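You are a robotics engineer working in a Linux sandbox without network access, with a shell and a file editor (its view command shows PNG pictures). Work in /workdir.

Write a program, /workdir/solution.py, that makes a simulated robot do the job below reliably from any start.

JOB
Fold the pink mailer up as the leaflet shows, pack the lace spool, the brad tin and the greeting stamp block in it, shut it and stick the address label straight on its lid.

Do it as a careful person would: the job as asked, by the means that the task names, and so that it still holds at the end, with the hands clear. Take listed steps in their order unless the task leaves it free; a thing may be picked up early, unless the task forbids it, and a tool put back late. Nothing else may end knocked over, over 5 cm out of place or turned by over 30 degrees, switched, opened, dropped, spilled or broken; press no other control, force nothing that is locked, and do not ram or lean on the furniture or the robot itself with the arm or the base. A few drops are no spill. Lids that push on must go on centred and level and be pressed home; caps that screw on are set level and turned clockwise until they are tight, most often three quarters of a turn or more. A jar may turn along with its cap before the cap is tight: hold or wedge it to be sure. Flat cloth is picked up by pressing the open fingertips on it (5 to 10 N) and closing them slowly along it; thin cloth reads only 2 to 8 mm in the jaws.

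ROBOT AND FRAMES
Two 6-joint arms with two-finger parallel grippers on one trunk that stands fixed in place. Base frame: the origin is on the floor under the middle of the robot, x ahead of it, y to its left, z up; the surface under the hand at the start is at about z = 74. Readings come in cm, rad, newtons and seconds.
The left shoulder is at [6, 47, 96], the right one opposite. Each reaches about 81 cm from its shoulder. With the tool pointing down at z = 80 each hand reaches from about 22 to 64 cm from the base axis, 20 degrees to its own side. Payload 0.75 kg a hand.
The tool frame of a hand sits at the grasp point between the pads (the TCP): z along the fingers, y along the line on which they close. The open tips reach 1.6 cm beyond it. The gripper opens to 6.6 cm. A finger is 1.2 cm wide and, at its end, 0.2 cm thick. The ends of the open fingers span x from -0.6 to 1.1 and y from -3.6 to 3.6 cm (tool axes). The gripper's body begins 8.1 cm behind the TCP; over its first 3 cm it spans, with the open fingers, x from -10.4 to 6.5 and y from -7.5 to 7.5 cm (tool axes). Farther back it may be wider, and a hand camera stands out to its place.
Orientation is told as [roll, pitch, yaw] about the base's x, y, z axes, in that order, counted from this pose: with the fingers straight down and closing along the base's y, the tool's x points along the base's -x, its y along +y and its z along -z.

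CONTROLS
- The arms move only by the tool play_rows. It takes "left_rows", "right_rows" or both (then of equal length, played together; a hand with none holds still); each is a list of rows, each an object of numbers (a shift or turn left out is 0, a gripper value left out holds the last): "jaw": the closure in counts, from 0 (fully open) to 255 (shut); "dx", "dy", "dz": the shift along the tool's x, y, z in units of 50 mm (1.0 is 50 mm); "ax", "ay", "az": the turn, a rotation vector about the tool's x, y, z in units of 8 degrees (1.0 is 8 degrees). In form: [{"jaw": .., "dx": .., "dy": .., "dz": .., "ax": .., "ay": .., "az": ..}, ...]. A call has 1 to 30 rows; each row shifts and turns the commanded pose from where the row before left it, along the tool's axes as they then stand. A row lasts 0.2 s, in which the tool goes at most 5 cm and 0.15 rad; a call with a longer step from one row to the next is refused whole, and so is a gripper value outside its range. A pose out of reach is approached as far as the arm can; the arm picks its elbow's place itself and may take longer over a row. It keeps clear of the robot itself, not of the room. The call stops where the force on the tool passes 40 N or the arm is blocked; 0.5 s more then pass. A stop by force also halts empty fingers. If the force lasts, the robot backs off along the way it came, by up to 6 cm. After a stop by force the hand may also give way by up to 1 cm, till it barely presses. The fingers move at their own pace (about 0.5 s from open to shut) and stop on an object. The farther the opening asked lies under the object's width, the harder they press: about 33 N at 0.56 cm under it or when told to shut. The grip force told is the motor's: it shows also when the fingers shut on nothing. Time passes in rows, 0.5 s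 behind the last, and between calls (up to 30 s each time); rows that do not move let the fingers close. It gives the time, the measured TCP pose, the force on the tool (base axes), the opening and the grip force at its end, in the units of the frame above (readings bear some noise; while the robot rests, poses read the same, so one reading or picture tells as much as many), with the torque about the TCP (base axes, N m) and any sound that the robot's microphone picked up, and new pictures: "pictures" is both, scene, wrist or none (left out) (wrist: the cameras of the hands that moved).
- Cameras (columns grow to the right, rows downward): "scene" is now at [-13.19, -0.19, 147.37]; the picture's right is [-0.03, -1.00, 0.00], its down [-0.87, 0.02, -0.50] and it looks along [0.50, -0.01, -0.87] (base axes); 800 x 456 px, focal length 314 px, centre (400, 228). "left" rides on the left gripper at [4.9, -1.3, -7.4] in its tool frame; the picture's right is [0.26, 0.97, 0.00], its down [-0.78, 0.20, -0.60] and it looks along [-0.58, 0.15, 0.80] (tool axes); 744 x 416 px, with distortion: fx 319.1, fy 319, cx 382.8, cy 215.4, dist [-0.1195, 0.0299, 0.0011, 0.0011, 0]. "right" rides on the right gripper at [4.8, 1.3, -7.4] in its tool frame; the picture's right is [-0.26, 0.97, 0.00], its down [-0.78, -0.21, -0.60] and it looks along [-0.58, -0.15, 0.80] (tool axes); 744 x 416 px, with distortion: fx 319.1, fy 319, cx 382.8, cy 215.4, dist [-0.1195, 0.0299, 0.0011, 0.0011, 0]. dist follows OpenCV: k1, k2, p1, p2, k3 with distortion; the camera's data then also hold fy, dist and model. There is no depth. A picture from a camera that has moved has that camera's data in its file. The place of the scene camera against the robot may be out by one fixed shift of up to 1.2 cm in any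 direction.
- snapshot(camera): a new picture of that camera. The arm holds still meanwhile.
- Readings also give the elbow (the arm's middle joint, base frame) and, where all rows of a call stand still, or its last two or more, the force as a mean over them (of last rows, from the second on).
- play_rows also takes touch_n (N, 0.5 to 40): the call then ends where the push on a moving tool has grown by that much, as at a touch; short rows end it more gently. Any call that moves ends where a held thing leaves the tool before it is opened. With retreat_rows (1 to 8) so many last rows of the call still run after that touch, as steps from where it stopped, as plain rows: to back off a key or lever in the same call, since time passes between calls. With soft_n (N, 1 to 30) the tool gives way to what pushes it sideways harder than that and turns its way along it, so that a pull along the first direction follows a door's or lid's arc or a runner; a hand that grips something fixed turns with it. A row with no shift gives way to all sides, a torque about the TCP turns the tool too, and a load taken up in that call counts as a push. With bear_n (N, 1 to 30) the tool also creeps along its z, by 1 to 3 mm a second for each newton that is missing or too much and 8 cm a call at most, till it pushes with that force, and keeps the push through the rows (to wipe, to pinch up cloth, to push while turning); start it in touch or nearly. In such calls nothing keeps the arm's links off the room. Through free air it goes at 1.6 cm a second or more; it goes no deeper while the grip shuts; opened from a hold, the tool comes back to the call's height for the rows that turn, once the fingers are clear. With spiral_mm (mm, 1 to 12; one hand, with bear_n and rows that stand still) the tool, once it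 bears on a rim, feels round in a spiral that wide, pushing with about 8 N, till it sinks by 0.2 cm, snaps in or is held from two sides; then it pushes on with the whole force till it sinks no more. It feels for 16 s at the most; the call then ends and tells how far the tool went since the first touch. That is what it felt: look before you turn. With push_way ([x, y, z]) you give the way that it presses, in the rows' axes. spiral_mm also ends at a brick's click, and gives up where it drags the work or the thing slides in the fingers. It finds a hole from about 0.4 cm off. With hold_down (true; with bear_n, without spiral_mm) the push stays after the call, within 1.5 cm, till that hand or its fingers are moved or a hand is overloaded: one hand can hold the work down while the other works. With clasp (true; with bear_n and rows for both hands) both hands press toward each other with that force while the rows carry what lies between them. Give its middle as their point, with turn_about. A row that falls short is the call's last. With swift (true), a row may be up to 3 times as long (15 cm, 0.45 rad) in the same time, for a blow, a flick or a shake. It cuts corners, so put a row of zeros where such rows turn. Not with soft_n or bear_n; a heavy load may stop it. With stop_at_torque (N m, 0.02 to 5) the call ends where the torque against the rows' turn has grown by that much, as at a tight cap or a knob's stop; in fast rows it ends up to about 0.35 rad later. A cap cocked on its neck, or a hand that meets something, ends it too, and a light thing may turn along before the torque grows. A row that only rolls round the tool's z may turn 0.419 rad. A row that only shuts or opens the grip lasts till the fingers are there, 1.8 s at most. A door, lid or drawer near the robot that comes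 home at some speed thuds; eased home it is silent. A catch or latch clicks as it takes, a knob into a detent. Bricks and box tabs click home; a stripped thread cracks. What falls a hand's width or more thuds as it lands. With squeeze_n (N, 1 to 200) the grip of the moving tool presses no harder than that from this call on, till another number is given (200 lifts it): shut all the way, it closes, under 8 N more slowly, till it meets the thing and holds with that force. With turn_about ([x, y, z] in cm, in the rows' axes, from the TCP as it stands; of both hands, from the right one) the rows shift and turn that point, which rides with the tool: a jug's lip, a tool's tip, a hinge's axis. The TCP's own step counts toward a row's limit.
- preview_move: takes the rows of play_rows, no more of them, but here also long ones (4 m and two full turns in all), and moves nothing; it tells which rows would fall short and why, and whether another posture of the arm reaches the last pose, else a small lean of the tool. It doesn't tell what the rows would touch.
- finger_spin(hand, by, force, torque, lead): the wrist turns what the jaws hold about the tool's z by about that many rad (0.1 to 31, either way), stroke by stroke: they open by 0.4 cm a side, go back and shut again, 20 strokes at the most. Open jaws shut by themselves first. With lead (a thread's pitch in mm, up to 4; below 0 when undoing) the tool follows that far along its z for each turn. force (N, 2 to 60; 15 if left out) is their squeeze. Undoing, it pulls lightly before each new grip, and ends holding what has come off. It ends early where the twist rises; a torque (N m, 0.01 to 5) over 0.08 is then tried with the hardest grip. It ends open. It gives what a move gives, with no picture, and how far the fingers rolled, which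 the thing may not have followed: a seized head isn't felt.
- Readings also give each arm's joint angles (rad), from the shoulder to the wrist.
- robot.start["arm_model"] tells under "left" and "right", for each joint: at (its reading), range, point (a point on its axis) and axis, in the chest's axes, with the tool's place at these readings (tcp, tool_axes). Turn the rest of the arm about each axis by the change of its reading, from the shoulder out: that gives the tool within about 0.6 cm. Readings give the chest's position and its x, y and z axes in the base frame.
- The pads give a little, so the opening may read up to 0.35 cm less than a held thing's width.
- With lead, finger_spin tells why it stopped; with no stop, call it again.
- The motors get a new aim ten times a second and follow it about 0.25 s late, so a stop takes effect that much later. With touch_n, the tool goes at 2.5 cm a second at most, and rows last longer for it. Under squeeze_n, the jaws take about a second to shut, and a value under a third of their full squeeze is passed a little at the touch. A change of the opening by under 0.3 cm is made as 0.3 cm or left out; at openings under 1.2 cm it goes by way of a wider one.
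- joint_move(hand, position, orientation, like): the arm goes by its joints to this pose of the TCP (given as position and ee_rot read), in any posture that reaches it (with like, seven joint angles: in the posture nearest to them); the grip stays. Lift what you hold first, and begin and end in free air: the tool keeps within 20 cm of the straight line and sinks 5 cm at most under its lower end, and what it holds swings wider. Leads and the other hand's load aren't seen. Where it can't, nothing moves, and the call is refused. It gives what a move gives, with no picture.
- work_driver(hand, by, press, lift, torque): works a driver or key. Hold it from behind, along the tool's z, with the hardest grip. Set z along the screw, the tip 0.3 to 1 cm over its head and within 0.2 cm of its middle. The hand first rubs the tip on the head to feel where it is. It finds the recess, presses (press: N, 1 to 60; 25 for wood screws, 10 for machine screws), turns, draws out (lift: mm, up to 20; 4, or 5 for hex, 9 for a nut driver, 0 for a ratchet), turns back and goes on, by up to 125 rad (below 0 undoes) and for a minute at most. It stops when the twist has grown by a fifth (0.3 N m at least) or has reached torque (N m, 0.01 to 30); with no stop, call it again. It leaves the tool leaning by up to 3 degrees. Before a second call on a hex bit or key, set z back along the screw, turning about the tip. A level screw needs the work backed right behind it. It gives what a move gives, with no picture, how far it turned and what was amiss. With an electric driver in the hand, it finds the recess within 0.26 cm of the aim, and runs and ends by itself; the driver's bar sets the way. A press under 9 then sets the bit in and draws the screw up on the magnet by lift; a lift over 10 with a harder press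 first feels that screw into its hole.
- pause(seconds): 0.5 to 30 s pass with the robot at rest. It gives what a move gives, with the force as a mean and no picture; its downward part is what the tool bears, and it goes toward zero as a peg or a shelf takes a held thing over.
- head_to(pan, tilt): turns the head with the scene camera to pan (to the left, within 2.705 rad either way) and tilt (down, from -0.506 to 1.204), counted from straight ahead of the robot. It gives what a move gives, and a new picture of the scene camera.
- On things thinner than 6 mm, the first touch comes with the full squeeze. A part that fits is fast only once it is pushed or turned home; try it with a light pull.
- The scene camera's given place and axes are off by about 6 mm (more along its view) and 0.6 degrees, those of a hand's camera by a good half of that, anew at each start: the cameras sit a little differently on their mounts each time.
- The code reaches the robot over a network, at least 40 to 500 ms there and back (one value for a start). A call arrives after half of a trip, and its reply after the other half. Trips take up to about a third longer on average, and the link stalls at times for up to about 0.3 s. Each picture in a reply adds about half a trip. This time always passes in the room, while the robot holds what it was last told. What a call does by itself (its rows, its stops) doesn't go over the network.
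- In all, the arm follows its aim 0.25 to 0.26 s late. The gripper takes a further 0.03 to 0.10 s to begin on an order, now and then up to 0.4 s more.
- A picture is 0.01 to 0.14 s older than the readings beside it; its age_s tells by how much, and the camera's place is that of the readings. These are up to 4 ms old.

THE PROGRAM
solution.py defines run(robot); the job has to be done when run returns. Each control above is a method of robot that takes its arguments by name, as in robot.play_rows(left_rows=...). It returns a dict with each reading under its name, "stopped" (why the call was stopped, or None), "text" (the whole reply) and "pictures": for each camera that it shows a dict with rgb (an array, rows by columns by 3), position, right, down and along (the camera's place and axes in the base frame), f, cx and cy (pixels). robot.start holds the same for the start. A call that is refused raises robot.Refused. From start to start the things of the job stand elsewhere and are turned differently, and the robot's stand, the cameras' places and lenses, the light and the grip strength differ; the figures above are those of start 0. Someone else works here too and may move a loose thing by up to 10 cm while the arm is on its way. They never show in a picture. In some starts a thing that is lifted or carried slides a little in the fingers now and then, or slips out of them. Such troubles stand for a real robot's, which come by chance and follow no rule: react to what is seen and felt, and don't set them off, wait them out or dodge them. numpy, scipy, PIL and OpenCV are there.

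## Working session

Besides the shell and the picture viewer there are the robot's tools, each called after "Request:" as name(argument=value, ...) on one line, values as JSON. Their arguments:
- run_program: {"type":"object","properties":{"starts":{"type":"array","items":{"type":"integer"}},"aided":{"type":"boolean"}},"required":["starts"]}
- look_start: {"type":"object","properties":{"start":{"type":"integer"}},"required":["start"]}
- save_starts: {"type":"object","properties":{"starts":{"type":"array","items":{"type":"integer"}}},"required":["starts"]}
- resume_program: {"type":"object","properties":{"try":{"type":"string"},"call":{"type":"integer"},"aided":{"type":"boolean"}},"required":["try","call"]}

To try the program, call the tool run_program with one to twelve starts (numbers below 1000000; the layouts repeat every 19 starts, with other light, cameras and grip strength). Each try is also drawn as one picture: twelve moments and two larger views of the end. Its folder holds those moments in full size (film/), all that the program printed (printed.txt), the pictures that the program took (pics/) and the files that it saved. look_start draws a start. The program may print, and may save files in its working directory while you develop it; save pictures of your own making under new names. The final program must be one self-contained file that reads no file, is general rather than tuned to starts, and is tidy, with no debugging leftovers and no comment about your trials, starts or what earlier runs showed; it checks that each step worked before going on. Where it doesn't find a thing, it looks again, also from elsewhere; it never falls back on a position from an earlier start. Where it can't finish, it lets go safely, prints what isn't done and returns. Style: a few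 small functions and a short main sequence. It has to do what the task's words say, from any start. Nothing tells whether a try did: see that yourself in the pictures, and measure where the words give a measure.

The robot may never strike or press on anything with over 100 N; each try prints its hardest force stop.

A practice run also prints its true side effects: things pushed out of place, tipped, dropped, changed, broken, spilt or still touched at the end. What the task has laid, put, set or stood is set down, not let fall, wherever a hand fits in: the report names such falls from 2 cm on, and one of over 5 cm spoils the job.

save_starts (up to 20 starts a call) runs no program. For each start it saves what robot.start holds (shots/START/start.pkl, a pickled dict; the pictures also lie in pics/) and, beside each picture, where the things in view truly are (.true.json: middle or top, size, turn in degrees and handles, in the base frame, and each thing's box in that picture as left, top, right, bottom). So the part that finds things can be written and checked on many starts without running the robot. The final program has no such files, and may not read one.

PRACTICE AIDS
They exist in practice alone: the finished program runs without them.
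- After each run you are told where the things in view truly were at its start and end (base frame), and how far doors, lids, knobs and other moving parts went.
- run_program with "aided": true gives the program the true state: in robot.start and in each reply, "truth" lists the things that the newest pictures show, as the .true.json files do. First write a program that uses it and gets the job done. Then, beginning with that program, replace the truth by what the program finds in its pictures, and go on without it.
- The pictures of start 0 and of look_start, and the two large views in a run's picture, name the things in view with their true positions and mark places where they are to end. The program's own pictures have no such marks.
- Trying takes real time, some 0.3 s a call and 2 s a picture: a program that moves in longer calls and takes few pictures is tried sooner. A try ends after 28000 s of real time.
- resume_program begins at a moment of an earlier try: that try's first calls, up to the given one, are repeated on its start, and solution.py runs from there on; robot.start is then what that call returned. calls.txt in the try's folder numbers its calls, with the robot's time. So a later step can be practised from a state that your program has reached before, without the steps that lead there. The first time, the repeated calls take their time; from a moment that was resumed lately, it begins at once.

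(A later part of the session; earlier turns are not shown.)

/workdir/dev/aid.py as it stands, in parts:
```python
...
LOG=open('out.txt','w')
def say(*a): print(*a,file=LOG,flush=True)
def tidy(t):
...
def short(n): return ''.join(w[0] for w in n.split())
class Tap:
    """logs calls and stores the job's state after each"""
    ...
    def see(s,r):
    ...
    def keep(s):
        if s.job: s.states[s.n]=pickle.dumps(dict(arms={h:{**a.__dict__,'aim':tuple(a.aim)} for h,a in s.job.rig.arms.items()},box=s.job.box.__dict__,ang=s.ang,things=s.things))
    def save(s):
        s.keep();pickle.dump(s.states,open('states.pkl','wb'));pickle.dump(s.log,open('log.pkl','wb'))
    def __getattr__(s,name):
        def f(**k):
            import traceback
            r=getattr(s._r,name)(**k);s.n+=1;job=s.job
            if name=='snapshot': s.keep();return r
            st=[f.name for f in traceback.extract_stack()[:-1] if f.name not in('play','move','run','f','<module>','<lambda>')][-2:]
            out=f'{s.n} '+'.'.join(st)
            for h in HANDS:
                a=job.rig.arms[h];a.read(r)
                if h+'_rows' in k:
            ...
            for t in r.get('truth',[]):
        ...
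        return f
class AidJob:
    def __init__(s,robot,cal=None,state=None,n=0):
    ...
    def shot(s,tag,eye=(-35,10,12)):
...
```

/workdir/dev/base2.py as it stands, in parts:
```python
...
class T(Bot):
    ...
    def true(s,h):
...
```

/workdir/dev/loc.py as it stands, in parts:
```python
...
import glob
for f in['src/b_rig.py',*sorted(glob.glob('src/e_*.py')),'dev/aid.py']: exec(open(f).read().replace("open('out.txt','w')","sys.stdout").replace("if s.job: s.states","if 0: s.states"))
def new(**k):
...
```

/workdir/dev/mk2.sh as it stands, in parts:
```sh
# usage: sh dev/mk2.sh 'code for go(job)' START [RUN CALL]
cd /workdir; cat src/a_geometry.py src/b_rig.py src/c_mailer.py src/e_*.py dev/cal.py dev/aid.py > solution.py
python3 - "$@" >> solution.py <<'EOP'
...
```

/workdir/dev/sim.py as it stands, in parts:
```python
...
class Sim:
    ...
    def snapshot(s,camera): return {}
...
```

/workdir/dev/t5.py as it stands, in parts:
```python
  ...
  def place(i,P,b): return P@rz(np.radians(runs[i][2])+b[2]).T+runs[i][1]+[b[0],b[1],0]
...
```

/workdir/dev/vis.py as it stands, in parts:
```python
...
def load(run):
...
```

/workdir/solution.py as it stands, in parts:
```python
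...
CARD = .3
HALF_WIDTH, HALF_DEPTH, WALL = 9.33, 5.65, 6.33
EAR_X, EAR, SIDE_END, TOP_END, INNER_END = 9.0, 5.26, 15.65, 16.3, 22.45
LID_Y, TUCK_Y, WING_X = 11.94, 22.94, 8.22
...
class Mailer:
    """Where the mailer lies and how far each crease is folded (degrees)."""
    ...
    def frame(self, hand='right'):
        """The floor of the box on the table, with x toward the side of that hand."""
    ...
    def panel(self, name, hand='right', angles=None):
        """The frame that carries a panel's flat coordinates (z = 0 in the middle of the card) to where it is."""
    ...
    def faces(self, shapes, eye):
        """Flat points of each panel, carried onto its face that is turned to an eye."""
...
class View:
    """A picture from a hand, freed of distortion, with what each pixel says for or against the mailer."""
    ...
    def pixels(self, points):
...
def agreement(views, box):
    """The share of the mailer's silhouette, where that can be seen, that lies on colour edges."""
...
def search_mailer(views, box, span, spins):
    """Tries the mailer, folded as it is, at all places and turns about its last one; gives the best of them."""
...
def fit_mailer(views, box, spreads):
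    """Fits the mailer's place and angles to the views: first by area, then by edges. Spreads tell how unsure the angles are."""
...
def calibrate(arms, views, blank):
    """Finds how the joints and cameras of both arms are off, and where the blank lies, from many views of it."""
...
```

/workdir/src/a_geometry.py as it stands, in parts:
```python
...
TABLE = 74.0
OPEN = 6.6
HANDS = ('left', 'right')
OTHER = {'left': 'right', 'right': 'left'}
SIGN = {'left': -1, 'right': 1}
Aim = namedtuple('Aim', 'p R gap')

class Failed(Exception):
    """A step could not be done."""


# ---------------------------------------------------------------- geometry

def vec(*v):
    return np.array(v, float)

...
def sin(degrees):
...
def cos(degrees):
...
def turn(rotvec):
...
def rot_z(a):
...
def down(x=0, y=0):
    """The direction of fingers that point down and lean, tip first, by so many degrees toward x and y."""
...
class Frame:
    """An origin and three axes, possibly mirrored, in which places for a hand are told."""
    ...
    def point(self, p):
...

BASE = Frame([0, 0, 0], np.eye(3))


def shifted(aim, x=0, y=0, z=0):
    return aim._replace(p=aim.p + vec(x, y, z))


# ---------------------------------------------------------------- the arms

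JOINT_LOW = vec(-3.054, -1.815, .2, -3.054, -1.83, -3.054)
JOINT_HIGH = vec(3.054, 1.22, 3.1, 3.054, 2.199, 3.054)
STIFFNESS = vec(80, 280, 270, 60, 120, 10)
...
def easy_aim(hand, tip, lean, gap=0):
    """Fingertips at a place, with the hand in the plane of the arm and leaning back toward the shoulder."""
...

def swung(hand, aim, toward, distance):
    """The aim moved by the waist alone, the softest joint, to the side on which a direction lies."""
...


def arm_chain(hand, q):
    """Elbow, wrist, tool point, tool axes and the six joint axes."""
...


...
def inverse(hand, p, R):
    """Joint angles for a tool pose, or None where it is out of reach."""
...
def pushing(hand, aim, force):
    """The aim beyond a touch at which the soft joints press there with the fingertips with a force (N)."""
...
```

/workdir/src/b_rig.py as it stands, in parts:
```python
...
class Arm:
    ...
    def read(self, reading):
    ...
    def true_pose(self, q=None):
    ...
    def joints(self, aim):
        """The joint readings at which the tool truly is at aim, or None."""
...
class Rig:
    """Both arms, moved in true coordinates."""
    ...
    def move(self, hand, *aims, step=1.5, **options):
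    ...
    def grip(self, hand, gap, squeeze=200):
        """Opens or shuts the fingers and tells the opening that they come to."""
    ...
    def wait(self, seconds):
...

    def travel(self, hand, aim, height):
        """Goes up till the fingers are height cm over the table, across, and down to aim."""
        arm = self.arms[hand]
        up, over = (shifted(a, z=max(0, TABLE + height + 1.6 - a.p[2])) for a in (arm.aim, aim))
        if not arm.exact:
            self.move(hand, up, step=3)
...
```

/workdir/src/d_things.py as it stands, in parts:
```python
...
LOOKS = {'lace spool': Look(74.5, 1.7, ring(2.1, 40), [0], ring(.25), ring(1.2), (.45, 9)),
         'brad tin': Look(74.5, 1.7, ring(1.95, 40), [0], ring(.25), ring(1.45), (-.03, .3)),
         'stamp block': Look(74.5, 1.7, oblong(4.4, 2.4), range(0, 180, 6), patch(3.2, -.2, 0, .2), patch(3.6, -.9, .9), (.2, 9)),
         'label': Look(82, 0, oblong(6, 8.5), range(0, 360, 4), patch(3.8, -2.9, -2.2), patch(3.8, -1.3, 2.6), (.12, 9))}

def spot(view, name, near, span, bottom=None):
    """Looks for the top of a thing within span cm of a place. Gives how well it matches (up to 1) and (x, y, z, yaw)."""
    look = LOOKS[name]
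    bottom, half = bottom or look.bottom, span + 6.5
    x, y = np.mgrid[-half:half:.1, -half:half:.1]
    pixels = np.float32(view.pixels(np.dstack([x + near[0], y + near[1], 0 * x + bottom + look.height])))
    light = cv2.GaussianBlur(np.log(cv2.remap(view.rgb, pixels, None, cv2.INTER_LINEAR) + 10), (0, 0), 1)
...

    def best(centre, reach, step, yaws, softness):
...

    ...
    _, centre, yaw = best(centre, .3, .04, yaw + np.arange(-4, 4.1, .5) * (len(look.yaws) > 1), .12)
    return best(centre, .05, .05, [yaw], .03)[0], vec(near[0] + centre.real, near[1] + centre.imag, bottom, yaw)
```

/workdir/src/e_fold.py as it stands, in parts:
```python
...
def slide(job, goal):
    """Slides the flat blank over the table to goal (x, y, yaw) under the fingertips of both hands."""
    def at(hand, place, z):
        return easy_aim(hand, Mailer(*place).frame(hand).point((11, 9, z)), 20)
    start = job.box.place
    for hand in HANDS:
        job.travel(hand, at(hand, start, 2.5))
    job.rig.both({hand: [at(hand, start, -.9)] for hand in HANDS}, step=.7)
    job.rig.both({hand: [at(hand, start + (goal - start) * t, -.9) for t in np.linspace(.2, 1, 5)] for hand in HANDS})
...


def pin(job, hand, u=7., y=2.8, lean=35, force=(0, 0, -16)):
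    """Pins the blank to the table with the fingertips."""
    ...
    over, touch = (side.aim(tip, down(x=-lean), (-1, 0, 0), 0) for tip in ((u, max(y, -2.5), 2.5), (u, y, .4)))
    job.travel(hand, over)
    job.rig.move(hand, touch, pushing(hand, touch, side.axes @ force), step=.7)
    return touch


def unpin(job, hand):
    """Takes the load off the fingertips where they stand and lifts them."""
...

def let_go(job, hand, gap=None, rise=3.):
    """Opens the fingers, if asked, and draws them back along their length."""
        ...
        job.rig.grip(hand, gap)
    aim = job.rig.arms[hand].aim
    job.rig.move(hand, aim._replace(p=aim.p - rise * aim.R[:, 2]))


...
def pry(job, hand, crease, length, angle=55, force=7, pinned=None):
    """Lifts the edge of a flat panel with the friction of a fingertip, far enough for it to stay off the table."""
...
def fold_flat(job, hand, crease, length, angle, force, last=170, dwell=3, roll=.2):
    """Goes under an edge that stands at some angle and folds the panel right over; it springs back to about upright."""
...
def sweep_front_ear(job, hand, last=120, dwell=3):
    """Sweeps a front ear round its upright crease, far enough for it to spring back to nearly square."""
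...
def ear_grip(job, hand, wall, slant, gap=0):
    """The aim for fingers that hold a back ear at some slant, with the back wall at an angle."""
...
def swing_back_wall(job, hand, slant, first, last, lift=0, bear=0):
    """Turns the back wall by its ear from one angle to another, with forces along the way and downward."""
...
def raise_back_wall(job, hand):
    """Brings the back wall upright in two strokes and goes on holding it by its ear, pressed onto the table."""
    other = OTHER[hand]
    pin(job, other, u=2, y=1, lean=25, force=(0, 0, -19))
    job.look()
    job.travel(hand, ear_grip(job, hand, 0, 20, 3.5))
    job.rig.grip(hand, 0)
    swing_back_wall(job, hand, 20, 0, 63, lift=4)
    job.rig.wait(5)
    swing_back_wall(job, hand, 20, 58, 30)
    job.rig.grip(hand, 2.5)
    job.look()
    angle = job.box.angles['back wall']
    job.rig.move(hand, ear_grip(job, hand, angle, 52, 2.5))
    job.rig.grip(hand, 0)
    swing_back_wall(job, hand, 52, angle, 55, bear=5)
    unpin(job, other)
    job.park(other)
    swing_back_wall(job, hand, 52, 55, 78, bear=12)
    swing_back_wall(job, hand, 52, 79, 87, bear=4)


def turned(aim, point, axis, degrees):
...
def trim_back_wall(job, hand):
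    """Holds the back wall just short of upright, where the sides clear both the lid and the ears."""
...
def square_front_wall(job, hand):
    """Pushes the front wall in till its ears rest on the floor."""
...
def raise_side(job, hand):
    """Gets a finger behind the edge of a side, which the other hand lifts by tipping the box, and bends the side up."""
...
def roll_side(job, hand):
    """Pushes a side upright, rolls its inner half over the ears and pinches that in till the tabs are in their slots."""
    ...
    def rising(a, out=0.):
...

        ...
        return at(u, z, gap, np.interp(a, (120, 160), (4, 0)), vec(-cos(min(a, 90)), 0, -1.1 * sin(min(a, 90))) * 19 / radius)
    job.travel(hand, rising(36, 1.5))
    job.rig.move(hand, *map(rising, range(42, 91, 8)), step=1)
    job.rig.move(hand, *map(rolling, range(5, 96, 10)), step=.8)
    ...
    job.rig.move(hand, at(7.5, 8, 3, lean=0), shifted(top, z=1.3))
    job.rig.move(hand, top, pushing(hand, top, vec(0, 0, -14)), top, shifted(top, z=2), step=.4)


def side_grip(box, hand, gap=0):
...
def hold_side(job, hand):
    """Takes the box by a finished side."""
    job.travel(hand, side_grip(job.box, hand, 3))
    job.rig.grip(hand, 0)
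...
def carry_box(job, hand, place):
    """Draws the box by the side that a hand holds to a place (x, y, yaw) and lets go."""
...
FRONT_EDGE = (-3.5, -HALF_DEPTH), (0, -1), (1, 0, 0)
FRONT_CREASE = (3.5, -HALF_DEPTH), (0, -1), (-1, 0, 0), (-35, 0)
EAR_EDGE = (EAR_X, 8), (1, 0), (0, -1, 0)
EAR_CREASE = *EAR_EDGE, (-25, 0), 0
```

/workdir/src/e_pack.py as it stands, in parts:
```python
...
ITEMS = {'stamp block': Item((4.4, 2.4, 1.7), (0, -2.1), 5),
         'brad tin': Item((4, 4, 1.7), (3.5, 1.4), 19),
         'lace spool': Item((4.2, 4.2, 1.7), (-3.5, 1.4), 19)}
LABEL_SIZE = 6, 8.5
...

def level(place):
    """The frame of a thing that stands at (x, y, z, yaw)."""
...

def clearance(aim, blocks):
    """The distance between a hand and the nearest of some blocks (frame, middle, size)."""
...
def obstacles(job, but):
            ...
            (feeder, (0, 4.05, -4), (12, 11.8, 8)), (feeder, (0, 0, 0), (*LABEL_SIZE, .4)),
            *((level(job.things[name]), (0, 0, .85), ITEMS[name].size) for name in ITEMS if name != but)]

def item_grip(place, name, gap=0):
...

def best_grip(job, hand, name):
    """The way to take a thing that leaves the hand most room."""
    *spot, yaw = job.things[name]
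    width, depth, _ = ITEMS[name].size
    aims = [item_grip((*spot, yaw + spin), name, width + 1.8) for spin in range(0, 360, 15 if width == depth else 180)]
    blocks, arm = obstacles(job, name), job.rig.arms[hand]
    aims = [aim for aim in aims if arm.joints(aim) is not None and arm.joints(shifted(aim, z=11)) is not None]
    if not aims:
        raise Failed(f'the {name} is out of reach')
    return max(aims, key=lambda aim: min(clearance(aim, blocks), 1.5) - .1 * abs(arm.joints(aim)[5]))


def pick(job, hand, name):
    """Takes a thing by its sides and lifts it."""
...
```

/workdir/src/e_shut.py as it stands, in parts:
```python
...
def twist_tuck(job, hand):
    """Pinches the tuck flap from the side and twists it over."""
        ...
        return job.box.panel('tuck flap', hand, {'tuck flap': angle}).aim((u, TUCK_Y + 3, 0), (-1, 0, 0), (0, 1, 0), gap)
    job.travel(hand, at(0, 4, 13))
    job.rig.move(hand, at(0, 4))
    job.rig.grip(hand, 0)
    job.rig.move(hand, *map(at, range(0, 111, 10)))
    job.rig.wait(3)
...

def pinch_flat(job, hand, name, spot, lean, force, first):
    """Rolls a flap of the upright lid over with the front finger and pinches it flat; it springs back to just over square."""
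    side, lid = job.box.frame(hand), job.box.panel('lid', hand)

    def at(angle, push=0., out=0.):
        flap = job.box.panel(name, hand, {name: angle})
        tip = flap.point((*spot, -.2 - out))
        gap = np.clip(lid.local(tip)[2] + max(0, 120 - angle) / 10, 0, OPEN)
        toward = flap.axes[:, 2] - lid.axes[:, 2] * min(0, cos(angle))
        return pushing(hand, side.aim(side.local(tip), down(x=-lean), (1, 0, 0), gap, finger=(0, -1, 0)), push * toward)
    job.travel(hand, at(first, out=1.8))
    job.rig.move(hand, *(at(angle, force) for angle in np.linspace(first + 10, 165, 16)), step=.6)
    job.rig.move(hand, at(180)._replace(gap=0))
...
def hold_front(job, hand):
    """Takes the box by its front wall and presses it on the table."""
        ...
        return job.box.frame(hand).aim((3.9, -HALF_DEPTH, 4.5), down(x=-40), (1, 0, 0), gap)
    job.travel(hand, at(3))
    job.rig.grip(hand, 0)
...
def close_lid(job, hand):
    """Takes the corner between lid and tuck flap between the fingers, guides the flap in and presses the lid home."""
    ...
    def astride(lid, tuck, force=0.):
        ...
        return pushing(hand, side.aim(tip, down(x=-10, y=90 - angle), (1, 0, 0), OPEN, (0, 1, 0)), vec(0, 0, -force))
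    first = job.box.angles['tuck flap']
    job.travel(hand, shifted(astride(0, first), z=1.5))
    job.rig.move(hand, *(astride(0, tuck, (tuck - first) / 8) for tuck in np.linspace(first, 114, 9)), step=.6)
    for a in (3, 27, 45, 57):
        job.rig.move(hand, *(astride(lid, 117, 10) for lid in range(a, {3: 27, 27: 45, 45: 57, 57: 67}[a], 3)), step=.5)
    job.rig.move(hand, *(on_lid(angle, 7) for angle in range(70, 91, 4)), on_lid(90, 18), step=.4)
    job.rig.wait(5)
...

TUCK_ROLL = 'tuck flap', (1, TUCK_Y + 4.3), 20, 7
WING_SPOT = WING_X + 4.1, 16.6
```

```bash
cd /workdir; python3 - <<'EOF'
def sub(p,*pairs):
    s=open(p).read()
    for a,b in pairs:
        assert a in s,(p,a)
        s=s.replace(a,b)
    open(p,'w').write(s)
def cut(p,a,b):
    s=open(p).read();i=s.index(a);j=s.index(b,i) if b else len(s);open(p,'w').write(s[:i]+s[j:])
cut('src/a_geometry.py','def swung','def arm_chain')
sub('src/a_geometry.py',('''class Failed(Exception):
    """A step could not be done."""
''','''class Failed(Exception):
    """A step could not be done."""


def require(condition, trouble):
    if not condition:
        raise Failed(trouble)
'''),('''BASE = Frame([0, 0, 0], np.eye(3))
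''','''BASE = Frame([0, 0, 0], np.eye(3))


def level(place):
    """The frame of a thing that stands at (x, y, z, yaw)."""
    return Frame(place[:3], rot_z(np.radians(place[3])))
'''))
cut('src/e_pack.py','def level','def clearance')
sub('src/d_things.py',('''def spot(view, name, near, span, bottom=None):
    """Looks for the top of a thing within span cm of a place. Gives how well it matches (up to 1) and (x, y, z, yaw)."""
    look = LOOKS[name]
    bottom, half = bottom or look.bottom, span + 6.5
''','''def spot(view, name, ground, span):
    """Looks for the top of a thing within span cm of the origin of a frame that it lies in. Gives (x, y, yaw) there, or None."""
    look, half = LOOKS[name], span + 6.5
'''),("view.pixels(np.dstack([x + near[0], y + near[1], 0 * x + bottom + look.height]))","view.pixels(ground.point(np.dstack([x, y, 0 * x + look.height])))"),
("    return best(centre, .05, .05, [yaw], .03)[0], vec(near[0] + centre.real, near[1] + centre.imag, bottom, yaw)",
"    return vec(centre.real, centre.imag, yaw) if best(centre, .05, .05, [yaw], .03)[0] > .68 else None"))
sub('src/b_rig.py',('''    def travel(self, hand, aim, height):
        """Goes up till the fingers are height cm over the table, across, and down to aim."""
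        arm = self.arms[hand]
        up, over = (shifted(a, z=max(0, TABLE + height + 1.6 - a.p[2])) for a in (arm.aim, aim))
''','''    def travel(self, hand, aim, height):
        """Goes up till the fingers are height cm over the table, across, and down to aim."""
        arm = self.arms[hand]
        up, over = raised(arm.aim, height), raised(aim, height)
'''))
sub('src/a_geometry.py',('''    return aim._replace(p=aim.p + vec(x, y, z))
''','''    return aim._replace(p=aim.p + vec(x, y, z))


def raised(aim, height):
    """The aim with the fingertips at least so far over the table."""
    return shifted(aim, z=max(0, TABLE + height + 1.6 - aim.p[2]))
'''))
sub('src/e_fold.py',('''        job.travel(hand, at(hand, start, 2.5))
''','''        job.travel(hand, at(hand, start, 5))
    job.watch(HANDS)
'''),("(11, 9, z)), 20)","(11, 9, z)), 25)"),
('''    job.travel(hand, over)
    job.rig.move(hand, touch, pushing''','''    job.approach(hand, over)
    job.rig.move(hand, touch, pushing'''),
('''    pin(job, other, u=2, y=1, lean=25, force=(0, 0, -19))
    job.look()
    job.travel(hand, ear_grip(job, hand, 0, 20, 3.5))
    job.rig.grip(hand, 0)
    swing_back_wall(job, hand, 20, 0, 63, lift=4)
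    job.rig.wait(5)
    swing_back_wall(job, hand, 20, 58, 30)
    job.rig.grip(hand, 2.5)
    job.look()
    angle = job.box.angles['back wall']
    job.rig.move(hand, ear_grip(job, hand, angle, 52, 2.5))
    job.rig.grip(hand, 0)
''','''    pin(job, other, u=2, y=1, lean=25, force=(0, 0, -19))
    job.look()
    angle = job.box.angles['back wall']
    job.expect('back wall', 30, 15)
    if angle < 20:
        job.travel(hand, ear_grip(job, hand, angle, 20, 3.5))
        job.rig.grip(hand, 0)
        swing_back_wall(job, hand, 20, angle, 63, lift=4)
        job.rig.wait(5)
        swing_back_wall(job, hand, 20, 58, 30)
        let_go(job, hand, 2.5, rise=5)
        job.park(hand)
        job.look()
        angle = job.box.angles['back wall']
        require(angle > 15, 'the back wall has not come up')
    job.travel(hand, drawn_back(ear_grip(job, hand, angle, 52, 3), 5))
    job.rig.move(hand, ear_grip(job, hand, angle, 52, 3))
    job.rig.grip(hand, 0)
'''),
('''    swing_back_wall(job, hand, 52, 79, 87, bear=4)
''','''    swing_back_wall(job, hand, 52, 79, 87, bear=4)
    job.expect('back wall', 85, 20)
'''),
('''    aim = job.rig.arms[hand].aim
    job.rig.move(hand, aim._replace(p=aim.p - rise * aim.R[:, 2]))
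''','''    job.rig.move(hand, drawn_back(job.rig.arms[hand].aim, rise))
'''),
('''def let_go(''','''def drawn_back(aim, distance):
    return shifted(aim, *-distance * aim.R[:, 2])


def let_go('''),
('''    job.travel(hand, side_grip(job.box, hand, 3))''','''    job.approach(hand, side_grip(job.box, hand, 3))'''),
('''    job.travel(hand, rising(36, 1.5))
    job.rig.move(hand, *map(rising, range(42, 91, 8)), step=1)''','''    first = job.box.angles[hand + ' outer wall'] - 5
    job.travel(hand, rising(first, 1.5))
    job.rig.move(hand, *map(rising, np.linspace(first + 6, 90, 7)), step=1)'''),
('''    job.rig.move(hand, top, pushing(hand, top, vec(0, 0, -14)), top, shifted(top, z=2), step=.4)
''','''    job.rig.move(hand, top, pushing(hand, top, vec(0, 0, -14)), top, shifted(top, z=2), step=.4)
    return job.rig.clicks > clicks
'''))
cut('src/e_pack.py','def pick(',None)
open('src/e_pack.py','a').write('''def holds(job, hand, name):
    return abs(job.rig.arms[hand].gap - ITEMS[name].size[1] + .15) < .6


def pick(job, hand, name):
    """Looks at a thing once more from just above, takes it by its sides and lifts it."""
    aim = best_grip(job, hand, name)
    job.travel(hand, shifted(aim, z=7)._replace(gap=OPEN))
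    if job.glance(hand, name, job.things[name], 2):
        aim = best_grip(job, hand, name, aim)
    job.rig.move(hand, shifted(aim, z=5), aim, free=True)
    job.rig.grip(hand, 0, squeeze=15)
    require(holds(job, hand, name), f'the fingers missed the {name}')
    job.rig.move(hand, shifted(aim._replace(gap=0), z=11))


def stow(job, hand, name):
    """Sets the thing in the hand down on its place in the box."""
    floor, (_, width, _), berth = job.box.frame(), ITEMS[name].size, ITEMS[name].berth

    def at(x, y, z, gap=0):
        return item_grip((*floor.point((x, y, z)), job.box.place[2]), name, gap)
    gate = SIGN[hand] * 17, -2, 11
    job.travel(hand, at(*gate))
    require(holds(job, hand, name), f'the {name} has slipped from the fingers')
    job.watch()
    job.rig.move(hand, at(*berth, 9), at(*berth, 1.2))
    job.rig.move(hand, at(*berth, .1), step=.3)
    held = holds(job, hand, name)
    job.rig.grip(hand, width + 1)
    job.rig.move(hand, at(*berth, 9, width + 1), at(*gate, width + 1))
    require(held, f'the {name} has slipped from the fingers')
    job.things[name] = vec(*floor.point((*berth, CARD)), job.box.place[2])
''')
sub('src/e_pack.py',('def best_grip(job, hand, name):','def best_grip(job, hand, name, like=None):'),
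('''    width, depth, _ = ITEMS[name].size
    aims = [item_grip((*spot, yaw + spin), name, width + 1.8) for spin in range(0, 360, 15 if width == depth else 180)]''',
'''    length, width, _ = ITEMS[name].size
    aims = [item_grip((*spot, yaw + spin), name, width + 2) for spin in range(0, 360, 15 if length == width else 180)]'''),
('''    if not aims:
        raise Failed(f'the {name} is out of reach')
''','''    require(aims, f'the {name} is out of reach')
    if like:
        return max(aims, key=lambda aim: np.trace(aim.R.T @ like.R))
'''),('*spot, yaw = job','*place, yaw = job'),('item_grip((*spot, yaw','item_grip((*place, yaw'),
("for name in ITEMS if name != but)]","for name in ITEMS if name != but and name in job.things)]"))
cut('src/e_shut.py','TUCK_ROLL =','WING_SPOT =')
sub('src/e_shut.py',('''    first = job.box.angles['tuck flap']
    job.travel(hand, shifted(astride(0, first), z=1.5))
    job.rig.move(hand, *(astride(0, tuck, (tuck - first) / 8) for tuck in np.linspace(first, 114, 9)), step=.6)
    for a in (3, 27, 45, 57):
        job.rig.move(hand, *(astride(lid, 117, 10) for lid in range(a, {3: 27, 27: 45, 45: 57, 57: 67}[a], 3)), step=.5)
''','''    start, first = min(job.box.angles['lid'], 56), job.box.angles['tuck flap']
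    job.approach(hand, shifted(astride(start, first), z=1.5))
    job.rig.move(hand, *(astride(start, tuck, (tuck - first) / 8) for tuck in np.linspace(first, 117, 9)), step=.6)
    job.rig.move(hand, *(astride(lid, 121, 10) for lid in np.arange(start + 3, 67, 3)), step=.5)
'''),("    job.travel(hand, at(3))","    job.approach(hand, at(3))"),
('''    job.travel(hand, at(0, 4, 13))
    job.rig.move(hand, at(0, 4))
    job.rig.grip(hand, 0)
    job.rig.move(hand, *map(at, range(0, 111, 10)))''','''    first = job.box.angles['tuck flap']
    job.travel(hand, at(first, 4, 13))
    job.rig.move(hand, at(first, 4))
    job.rig.grip(hand, 0)
    job.rig.move(hand, *map(at, np.linspace(first, 110, 12)))'''),
('''def pinch_flat(job, hand, name, spot, lean, force, first):
    """Rolls a flap of the upright lid over with the front finger and pinches it flat; it springs back to just over square."""
    side, lid = job.box.frame(hand), job.box.panel('lid', hand)
''','''def pinch_wing(job, hand):
    """Rolls a wing of the upright lid over with the front finger and pinches it flat; it springs back to just over square."""
    side, lid, name = job.box.frame(hand), job.box.panel('lid', hand), hand + ' lid wing'
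    first = job.box.angles[name]
'''),("flap.point((*spot, -.2 - out))","flap.point((WING_X + 4.1, 16.6, -.2 - out))"),("down(x=-lean), (1, 0, 0), gap, finger=(0, -1, 0))","down(x=-58), (1, 0, 0), gap, finger=(0, -1, 0))"),("at(angle, force) for angle in np.linspace(first + 10","at(angle, 5) for angle in np.linspace(first + 10"))
s=open('src/e_shut.py').read();open('src/e_shut.py','w').write(s[:s.index('WING_SPOT =')].rstrip()+'\n')
EOF
cat > src/e_tag.py <<'EOF'


# ---------------------------------------------------------------- the label

BITE, PITCH, LID_TOP = 1.3, 40, 6.45


def label_grip(frame, camera, gap=0, y=0, z=0):
    """The aim for fingers that hold the near end of a label by its faces."""
    return frame.aim((0, y + BITE - LABEL_SIZE[1] / 2, z), (0, cos(PITCH), -sin(PITCH)), (camera, 0, 0), gap)


def label_place(box):
    """Where the leaflet shows the label on the lid."""
    return level((*box.frame().point((2, 0, LID_TOP)), box.place[2]))


def take_label(job, hand):
    """Pinches the end that overhangs the feeder and peels the label off. Tells on which side the hand's camera is."""
    def at(*arguments, **options):
        return label_grip(level(job.things['label']), *arguments, **options)
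    arm = job.rig.arms[hand]
    cameras = [side for side in (1, -1) if all(arm.joints(at(side, z=z)) is not None for z in (0, 8))]
    require(cameras, 'the label is out of reach')
    camera = min(cameras, key=lambda side: abs(arm.joints(at(side))[5] + 1))
    job.travel(hand, at(camera, 3, y=-3))
    job.rig.move(hand, at(camera, 3), step=.6)
    job.rig.move(hand, *(at(camera, 3 - 3 * t, z=.8 * t) for t in np.linspace(.2, 1, 5)))
    job.rig.grip(hand, 0)
    job.rig.move(hand, at(camera, y=-1, z=2.5), at(camera, y=-1, z=8), step=.5)
    return camera


def presser(job, x, y, z=0):
    return label_place(job.box).aim((x, y, z), down(x=-25, y=-10), (1, 0, 0), 0)


def press_label(job, hand, x, y):
    touch = presser(job, x, y)
    job.rig.move(hand, shifted(touch, z=1.5), touch, pushing(hand, touch, vec(0, 0, -7)), step=.6)


def lay_label(job, hand, camera):
    """Sets the far end of the label on the lid, lowers the rest, and lets go while the other hand holds it down."""
    other, free = OTHER[hand], LABEL_SIZE[1] - BITE
    lid = label_place(job.box)

    def at(angle, z=0., back=0., gap=0):
        radius = np.interp(angle, (8, 44), (free - .3, free))
        return label_grip(lid, camera, gap, free - radius * cos(angle) - back, radius * sin(angle) + z)
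    job.travel(hand, at(44, z=2))
    job.watch()
    slope = lid.axes @ turn((-np.radians(43), 0, 0))
    seen = spot(job.view(other), 'label', Frame(at(44, z=2).p + 1.6 * slope[:, 1] + (free - 4.25) * slope[:, 1], slope), 2)
    job.note(seen)
    job.travel(other, presser(job, 7, 3, 6))
    job.rig.move(hand, *map(at, range(44, 7, -4)), step=.5)
    press_label(job, other, 0, 2.8)
    job.rig.grip(hand, 1)
    job.rig.move(hand, at(8, .5, 3, 1), step=.5)
    job.rig.move(hand, at(8, 8, 3, 1))
    unpin(job, other)


def rub_label(job, hand):
    """Presses the label on all over."""
    for x, y in ((0, .5), (0, -2.7), (2, -3.2), (-2, -3.2), (-2, 0), (2, 0), (2, 3.2), (-2, 3.2)):
        press_label(job, hand, x, y)
        job.rig.move(hand, presser(job, x, y), presser(job, x, y, 1.5), step=.8)
EOF
cat > src/f_job.py <<'EOF'


# ---------------------------------------------------------------- keeping track

class Job:
    """The robot and what it knows of the things on the table."""

    def __init__(self, robot):
        self.rig, self.place, self.things = Rig(robot), vec(37.3, -5, -90), {}
        self.box, self.unsure = Mailer(*self.place), {}
        self.height, self.parked = 11, set()

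    def travel(self, hand, aim):
        self.parked.discard(hand)
        self.rig.travel(hand, aim, self.height)

    def approach(self, hand, aim):
        """Goes to an aim at the mailer; if nothing holds that, it makes sure on the way that it has not been moved."""
        if OTHER[hand] in self.parked:
            self.travel(hand, raised(aim, self.height))
            self.watch()
        self.travel(hand, aim)

    def park(self, *hands):
        """Takes hands aside, to where their cameras have the mailer in view."""
        for hand in hands:
            if hand not in self.parked:
                self.travel(hand, Mailer(*self.place).frame(hand).aim((22, 0, 19), down(x=-20), (1, 0, 0), OPEN))
                self.parked.add(hand)

    def withdraw(self):
        """Lets go of everything and parks both hands."""
        for hand, arm in self.rig.arms.items():
            if hand not in self.parked:
                self.rig.move(hand, Aim(*arm.true_pose(), arm.aim.gap))
                self.rig.grip(hand, min(OPEN, arm.gap + 1.5))
                self.rig.move(hand, shifted(drawn_back(arm.aim, 3), z=2))
        self.park(*HANDS)

    def view(self, hand):
        picture = self.rig.robot.snapshot(camera=hand)['pictures'][hand]
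        return View(picture, self.rig.arms[hand], self.rig.arms[OTHER[hand]])

    def expect(self, name, angle, spread=0):
        """Notes the angle that a crease should have by the next look, and how unsure that is."""
        self.box.angles[name], self.unsure[name] = angle, spread

    def look(self, hands=None):
        """Finds the mailer's place and angles anew, with the cameras of the parked hands."""
        views = [self.view(hand) for hand in hands or sorted(self.parked)]
        spreads = {name: spread for name, spread in self.unsure.items() if spread}
        box = fit_mailer(views, self.box, spreads)
        if agreement(views, box) < .7:
            afar = fit_mailer(views, search_mailer(views, box, 12, range(-32, 33, 8)), spreads)
            box = max(box, afar, key=lambda box: agreement(views, box))
        require(agreement(views, box) > .45, 'the mailer does not look as it should')
        self.box, self.unsure = box, dict.fromkeys(spreads, 3)
        return box.angles

    def watch(self, hands=None):
        """Makes sure that the mailer is still where it was."""
        known = self.box
        self.look(hands)
        require((abs(self.box.place - known.place) < (.8, .8, 4)).all(), 'the mailer has been moved')
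        self.box = known

    def glance(self, hand, name, near, span):
        """Tells whether a hand sees a thing within span cm of a place, and notes where."""
        seen = spot(self.view(hand), name, level((*near[:3], 0)), span)
        if seen is not None:
            self.things[name] = vec(*near[:2] + seen[:2], near[2], seen[2])
        return seen is not None

    def note(self, *what):
        pass


def overlook(x, y):
    """An aim from which the left hand's camera looks down on a place on the table."""
    return BASE.aim((x + 3, y + 4, TABLE + 23), down(x=5, y=-17), (-.4, 1, 0), OPEN)


def find(job, name):
    """Looks for a thing where it was last seen, and then from place to place over the left of the table."""
    places = [(x, y) for y in (29, 39, 18) for x in (41, 31, 50)]
    if name in job.things:
        places.insert(0, job.things[name][:2])
    elif 'label' in job.things:
        places.insert(0, level(job.things['label']).point((0, -9, 0))[:2])
    for x, y in places:
        job.travel('left', overlook(x, y))
        if job.glance('left', name, vec(x, y, LOOKS[name].bottom), 13):
            return
    raise Failed(f'the {name} is nowhere to be seen')
EOF
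cat > src/g_steps.py <<'EOF'


# ---------------------------------------------------------------- the steps

def survey(job):
    """Finds the blank, calibrates the arms by looking at it from many sides, and finds the label."""
    poses = (((11, 0, 12), (-20, -10), (1, .5, 0)), ((3, 4, 15), (-10, 10), (.4, 1, 0)), ((10, -9, 13), (-20, 20), (1, -1, 0)),
             ((10, -12, 22), (-25, 0), (0, -1, 0)), ((-2, -12, 14), (-10, 20), (-.7, -1, 0)),
             ((6, -4, 17), (-42, 0), (-1, -.3, 0)), ((14, 2, 13), (-35, -15), (0, -1, 0)))
    job.park(*HANDS)
    views = [job.view(hand) for hand in HANDS]
    blank = search_mailer(views, Mailer(*job.place - (7, 0, 0)), 16, range(-180, 180, 8))
    for hand in HANDS:
        for tip, lean, camera in poses:
            job.travel(hand, Mailer(*job.place).frame(hand).aim(tip, down(*lean), camera, OPEN))
            views.append(job.view(hand))
        job.park(hand)
    job.box = calibrate(list(job.rig.arms.values()), views, blank)
    require(sum(agreement([view], job.box) < .6 for view in views) < 3, 'the views of the blank do not agree')
    find(job, 'label')


def place_blank(job):
    """Slides the blank to where both hands can work on it, clear of the things on either side."""
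    job.place[1] = np.clip(job.things['label'][1] - 34, -8, -3)
    for _ in range(4):
        job.park(*HANDS)
        job.look()
        if (abs(job.box.place - job.place) < (.8, 1.2, 3)).all():
            return
        slide(job, job.place)
    raise Failed('the blank does not slide into place')


def repin(job, hand, **where):
    """Parks the other hand, pins the blank at a new place and looks. Gives the angles."""
    job.park(OTHER[hand])
    if hand not in job.parked:
        unpin(job, hand)
    job.look()
    job.pinned = pin(job, hand, **where)
    return job.look()


def fold_front_wall(job):
    name = 'front wall'
    if job.look()[name] < 12:
        repin(job, 'left', u=5, y=2)
        job.expect(name, 25, 15)
        pry(job, 'right', FRONT_EDGE, WALL, 48, 15 + 3 * job.retries, job.pinned)
    angle = repin(job, 'left', u=2, y=2.2, force=(0, -3, -17))[name]
    require(angle > 12, 'the edge of the front wall has not come up')
    job.expect(name, 95, 30)
    for hand in HANDS:
        job.expect(hand + ' front ear', -35, 25)
    fold_flat(job, 'right', FRONT_CREASE, WALL, angle, 6, 152, 20)
    job.park('right')
    require(job.look()[name] > 75, 'the front wall does not stand')


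def fold_front_ear(job, hand):
    name = hand + ' front ear'
    repin(job, OTHER[hand], u=1, y=-3, lean=25, force=(0, 0, -19))
    sweep_front_ear(job, hand)
    job.expect(name, 85, 40)
    job.expect('front wall', 85, 8)
    job.park(hand)
    require(job.look()[name] > 60, f'the {name} has not turned in')


def fold_back_ear(job, hand):
    name = hand + ' back ear'
    if repin(job, OTHER[hand], u=1.5, y=8, lean=25)[name] < 12:
        job.expect(name, 25, 15)
        pry(job, hand, EAR_EDGE, EAR, 55, 7 + 2 * job.retries)
        job.park(hand)
        require(job.look()[name] > 12, f'the edge of the {name} has not come up')
    angle = job.box.angles[name]
    job.expect(name, 87, 30)
    fold_flat(job, hand, EAR_CREASE, EAR, angle, 3, 150, roll=-.1)
    job.park(hand)
    require(job.look()[name] > 60, f'the {name} does not stand')


def set_front_wall(job):
    repin(job, 'right', u=1.5, y=8, lean=25)
    square_front_wall(job, 'left')
    job.expect('front wall', 90, 6)
    job.park('left')
    unpin(job, 'right')
    job.park('right')
    require(job.look()['front wall'] > 84, 'the front wall leans out')


def fold_side(job, hand, holding):
    """Raises a side and rolls it over the ears, while the other hand holds the box."""
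    outer = hand + ' outer wall'
    if job.box.angles[outer] < 25:
        job.expect(outer, 42, 18)
        raise_side(job, hand)
        job.park(hand)
        holding()
        require(job.box.angles[outer] > 25, f'the {hand} side has not come up')
    locked = roll_side(job, hand)
    for part in 'outer wall', 'wall top', 'inner wall':
        job.expect(f'{hand} {part}', 90, 0 if locked else 30)
    require(locked, f'the tabs of the {hand} side have not clicked in')
    for part in 'front ear', 'back ear':
        job.expect(f'{hand} {part}', 90)
    job.expect('front wall', 90)
    job.expect('back wall', 90, 2)
    job.park(hand)
    job.look()


def fold_left_side(job):
    job.height = 15
    job.look()
    raise_back_wall(job, 'right')
    trim_back_wall(job, 'right')
    fold_side(job, 'left', lambda: trim_back_wall(job, 'right'))


def fold_right_side(job):
    job.look()
    hold_side(job, 'left')
    if 'right' not in job.parked:
        let_go(job, 'right', 2.5, rise=7)
    job.park('right')
    job.look()
    fold_side(job, 'right', job.look)
    job.place = vec(38.5, 0, -90)
    carry_box(job, 'left', job.place)
    job.box.place = job.place.copy()
    job.parked.clear()
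    job.park(*HANDS)


def pack(job, name):
    job.height = 13
    for other in ITEMS:
        if other == name or other not in job.things:
            find(job, other)
    job.look()
    pick(job, 'left', name)
    stow(job, 'left', name)


def fold_tuck_flap(job):
    job.height = 15
    job.park(*HANDS)
    job.look()
    hold_front(job, 'left')
    job.look()
    job.height = 22
    twist_tuck(job, 'right')
    job.expect('tuck flap', 55, 25)
    job.park('right')
    require(job.look()['tuck flap'] > 35, 'the tuck flap has not turned over')


def fold_wing(job, hand):
    name, other = hand + ' lid wing', OTHER[hand]
    job.look()
    if other in job.parked:
        hold_front(job, other)
        job.look()
    pinch_wing(job, hand)
    job.expect(name, 102, 40)
    let_go(job, hand, rise=6)
    let_go(job, other, 3, 6)
    job.park(*HANDS)
    require(job.look()[name] > 88, f'the {name} does not stay turned in')


def shut_lid(job):
    job.look()
    close_lid(job, 'right')
    job.expect('lid', 85, 20)
    job.expect('tuck flap', 85, 20)
    job.park('right')
    angles = job.look()
    require(angles['lid'] > 85, 'the lid does not stay shut')
    job.expect('lid', 90, 3)
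    job.expect('tuck flap', 90)


def stick_label(job):
    job.height = 15
    find(job, 'label')
    job.look()
    lay_label(job, 'left', take_label(job, 'left'))
    job.park('left')
    job.look()
    rub_label(job, 'right')
    job.park('right')
    require(job.look()['lid'] > 85, 'the lid does not stay shut')
    seen = spot(job.view('right'), 'label', label_place(job.box), 3)
    job.note(seen)


STEPS = [('finding the blank', survey), ('sliding it into place', place_blank), ('the front wall', fold_front_wall),
         ('the right front ear', fold_front_ear, 'right'), ('the right back ear', fold_back_ear, 'right'),
         ('the left front ear', fold_front_ear, 'left'), ('the left back ear', fold_back_ear, 'left'),
         ('squaring the front wall', set_front_wall), ('the back wall and left side', fold_left_side),
         ('the right side', fold_right_side), *((f'packing the {name}', pack, name) for name in ITEMS),
         ('the tuck flap', fold_tuck_flap), ('the right wing', fold_wing, 'right'), ('the left wing', fold_wing, 'left'),
         ('shutting the lid', shut_lid), ('the label', stick_label)]


def carry_out(job, task, step, *arguments):
    """Tells whether a step worked within a few tries; after each failure the hands let go."""
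    for job.retries in range(4):
        try:
            step(job, *arguments)
            return True
        except (Failed, job.rig.robot.Refused) as trouble:
            print(f'{task}: {trouble}')
            job.withdraw()
    return False
EOF
cat > src/h_run.py <<'EOF'


def run(robot):
    job = Job(robot)
    for done, step in enumerate(STEPS):
        if not carry_out(job, *step):
            print('Not done:', ', '.join(task for task, *_ in STEPS[done:]))
            return
    print('The mailer is folded, packed, shut and labelled.')
EOF
python3 - <<'EOF'
s=open('/workdir/dev/aid.py').read();s=s[:s.index('class AidJob')]
s=s.replace("box=s.job.box.__dict__,ang=s.ang,things=s.things))","box=s.job.box.__dict__,ang=s.ang,things=s.things,job={k:v for k,v in s.job.__dict__.items() if k not in('rig','box','tap','pinned')}))")
s=s.replace("if name=='snapshot': s.keep();return r","if name=='snapshot':\n                s.shot=r;s.keep();return r")
s=s.replace("s.keep();pickle.dump(s.states,open('states.pkl','wb'));pickle.dump(s.log,open('log.pkl','wb'))","s.keep();pickle.dump(s.states,open('states.pkl','wb'));pickle.dump(s.log,open('log.pkl','wb'));pickle.dump(LOOKED,open('looks.pkl','wb'))")
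s=s.replace("'<module>','<lambda>')","'<module>','<lambda>','carry_out','go','_run_code')")
s+='''LOOKED=[]
class DevJob(Job):
    def __init__(s,robot,state=None,n=0):
        s.tap=Tap(robot,n);Job.__init__(s,s.tap);s.tap.job=s;s.retries=0
        if state:
            st=pickle.loads(state);s.box.__dict__=st['box'];s.tap.ang=st['ang'];s.tap.things=st['things'];s.__dict__.update(st['job'])
            for h in HANDS: s.rig.arms[h].__dict__={**st['arms'][h],'aim':Aim(*st['arms'][h]['aim'])}
        s.tap.see(robot.start)
    def view(s,hand):
        v=Job.view(s,hand);pic=dict(s.tap.shot['pictures'][hand]);pic['rgb']=cv2.imencode('.jpg',pic['rgb'],[1,97])[1]
        LOOKED.append(dict(n=s.tap.n,hand=hand,pic=pic,arms={h:{**a.__dict__,'aim':None} for h,a in s.rig.arms.items()},box=pickle.dumps(s.box.__dict__),unsure=dict(s.unsure),ang=dict(s.tap.ang),things=dict(s.tap.things)))
        s.views=(getattr(s,'_v',[])+[v]);s._v=s.views;del s.views;return v
    def look(s,hands=None):
        s._v=[];big=[n for n,v in s.unsure.items() if v>3]
        try: return Job.look(s,hands)
        finally:
            T=s.tap.ang;e=''
            if 'box' in T: e=f"{(s.box.place-T['box'][:3]).round(1)} "+' '.join(f'{short(n)}={v:.0f}/{T.get(n,0):.0f}' for n,v in s.box.angles.items() if n in big or abs(v-T.get(n,0))>(1 if n=='back wall' else 8))
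            else: e=f'{s.box.place.round(1)} '+' '.join(f'{short(n)}={s.box.angles[n]:.0f}' for n in big)
            say(f'  {s.tap.n} look',''.join(v.arm.hand[0] for v in s._v),f'a{agreement(s._v,s.box):.2f}',tidy(e));s._v=[]
    def glance(s,hand,name,near,span):
        r=Job.glance(s,hand,name,near,span);s._v=[]
        say(f'  {s.tap.n} glance',name,r and tidy(str((s.things[name]-s.tap.things.get(name,0)).round(1))));return r
    def note(s,*a): say('  note',*a)
_keep=Tap.keep
def keep(s):
    v=s.job.__dict__.pop('_v',[]) if s.job else [];_keep(s)
    if s.job: s.job._v=v
Tap.keep=keep
_print=print
def steps(job,a=0,b=99):
    global print
    def print(*x,**k):
        _print(*x,**k)
        if not k: _print('!!',*x,file=LOG,flush=True)
    for k,step in list(enumerate(STEPS))[a:b]:
        say(f'== {k} {step[0]} from call {job.tap.n}')
        if not carry_out(job,*step): print('NOT DONE',step[0]);return
    say(f'== end at call {job.tap.n}')
'''
open('/workdir/dev/aid2.py','w').write(s)
EOF
cat > dev/mk3.sh <<'EOF'
# usage: sh dev/mk3.sh 'code for go(job)' [RUN CALL]
cd /workdir; cat src/[a-g]_*.py dev/aid2.py > solution.py
python3 - "$@" >> solution.py <<'EOP'
import sys,pickle,textwrap
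a=sys.argv
if len(a)>2: print('N0=%s\nSTATE=%r'%(a[3],pickle.load(open(f'runs/{a[2]}/states.pkl','rb'))[int(a[3])]))
else: print('N0=0;STATE=None')
print(f'''
def go(job):
    L,R='left','right'
{textwrap.indent(a[1],'    ')}
def run(robot):
    job=DevJob(robot,STATE,N0)
    try: go(job)
    except Exception:
        import traceback;say(traceback.format_exc()[-900:])
    job.tap.save()
''')
EOP
python3 -c "compile(open('solution.py').read(),'s','exec')"
EOF
cat > /tmp/s.sh <<'EOF'
# summary of a run: steps, looks, troubles
cd /workdir; for d in ${@:-$(ls -dt runs/*_start* | head -1)}; do echo $d; grep -E "^(==|!!|  |Trace|[A-Za-z]*Error)|stopped|reach" $d/out.txt | cut -c1-170; done
EOF
sh dev/mk3.sh 'steps(job)'; python3 - <<'EOF'
exec(open('/workdir/dev/vis.py').read());import json
for k in range(19):
    T={t['name']:t for t in json.load(open(f'/workdir/shots/{k}/pics/000_scene.true.json'))['things']};m=T['pink mailer'];l=T['address label']
    ok=[inverse(h,*easy_aim(h,Mailer(*m['centre'][:2],m['yaw']).frame(h).point((11,9,z)),25)[:2]) is not None for h in HANDS for z in(-1,12)]
    fr=level((*l['centre'],l['yaw']));q=[inverse('left',*label_grip(fr,c,z=z)[:2]) for c in(1,-1) for z in(0,8)]
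    print(k,all(ok),[None if x is None else np.degrees(x[3:]).round().astype(int).tolist() for x in q])
print([(x,y) for y in (29,39,18) for x in (41,31,50) if inverse('left',*overlook(x,y)[:2]) is None])
EOF
```

```text
0 True [[-116, 39, -113], [-87, 35, -149], [-114, 39, 66], [-86, 35, 31]]
1 False [[-119, 36, -115], [-90, 31, -150], [-118, 37, 65], [-89, 32, 30]]
2 True [[-130, 30, -115], [-97, 23, -152], [-128, 30, 64], [-96, 23, 27]]
3 True [[-123, 39, -109], [-91, 31, -149], [-122, 39, 70], [-90, 32, 31]]
4 True [[-93, 45, -119], [-74, 47, -146], [-92, 45, 60], [-73, 48, 34]]
5 False [[-133, 33, -110], [-99, 24, -149], [-131, 33, 69], [-98, 25, 31]]
6 True [[-120, 40, -109], [-88, 34, -148], [-119, 40, 70], [-87, 34, 32]]
7 True [[-141, 36, -103], [-103, 23, -146], [-139, 36, 76], [-101, 24, 33]]
8 True [[-142, 35, -104], [-104, 22, -146], [-140, 35, 75], [-103, 23, 34]]
9 False [[-109, 32, -129], [-83, 30, -159], [-107, 32, 50], [-83, 31, 21]]
10 True [[-126, 32, -116], [-95, 25, -152], [-125, 32, 63], [-94, 26, 28]]
11 True [[-129, 28, -119], [-95, 21, -155], [-128, 28, 60], [-94, 22, 24]]
12 True [[-131, 30, -115], [-98, 22, -152], [-130, 30, 65], [-97, 23, 28]]
13 False [[-116, 32, -123], [-88, 28, -155], [-115, 32, 56], [-87, 29, 24]]
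14 True [[-120, 35, -116], [-91, 29, -151], [-119, 35, 63], [-90, 30, 29]]
15 False [[-141, 31, -108], [-105, 20, -147], [-139, 31, 71], [-104, 21, 33]]
16 True [[-116, 35, -119], [-88, 31, -152], [-115, 35, 60], [-87, 31, 28]]
17 True [[-127, 37, -110], [-94, 28, -149], [-126, 37, 70], [-93, 29, 31]]
18 True [[12, 115, -75], [13, 124, -73], [12, 115, 104], [13, 124, 106]]
[]
```

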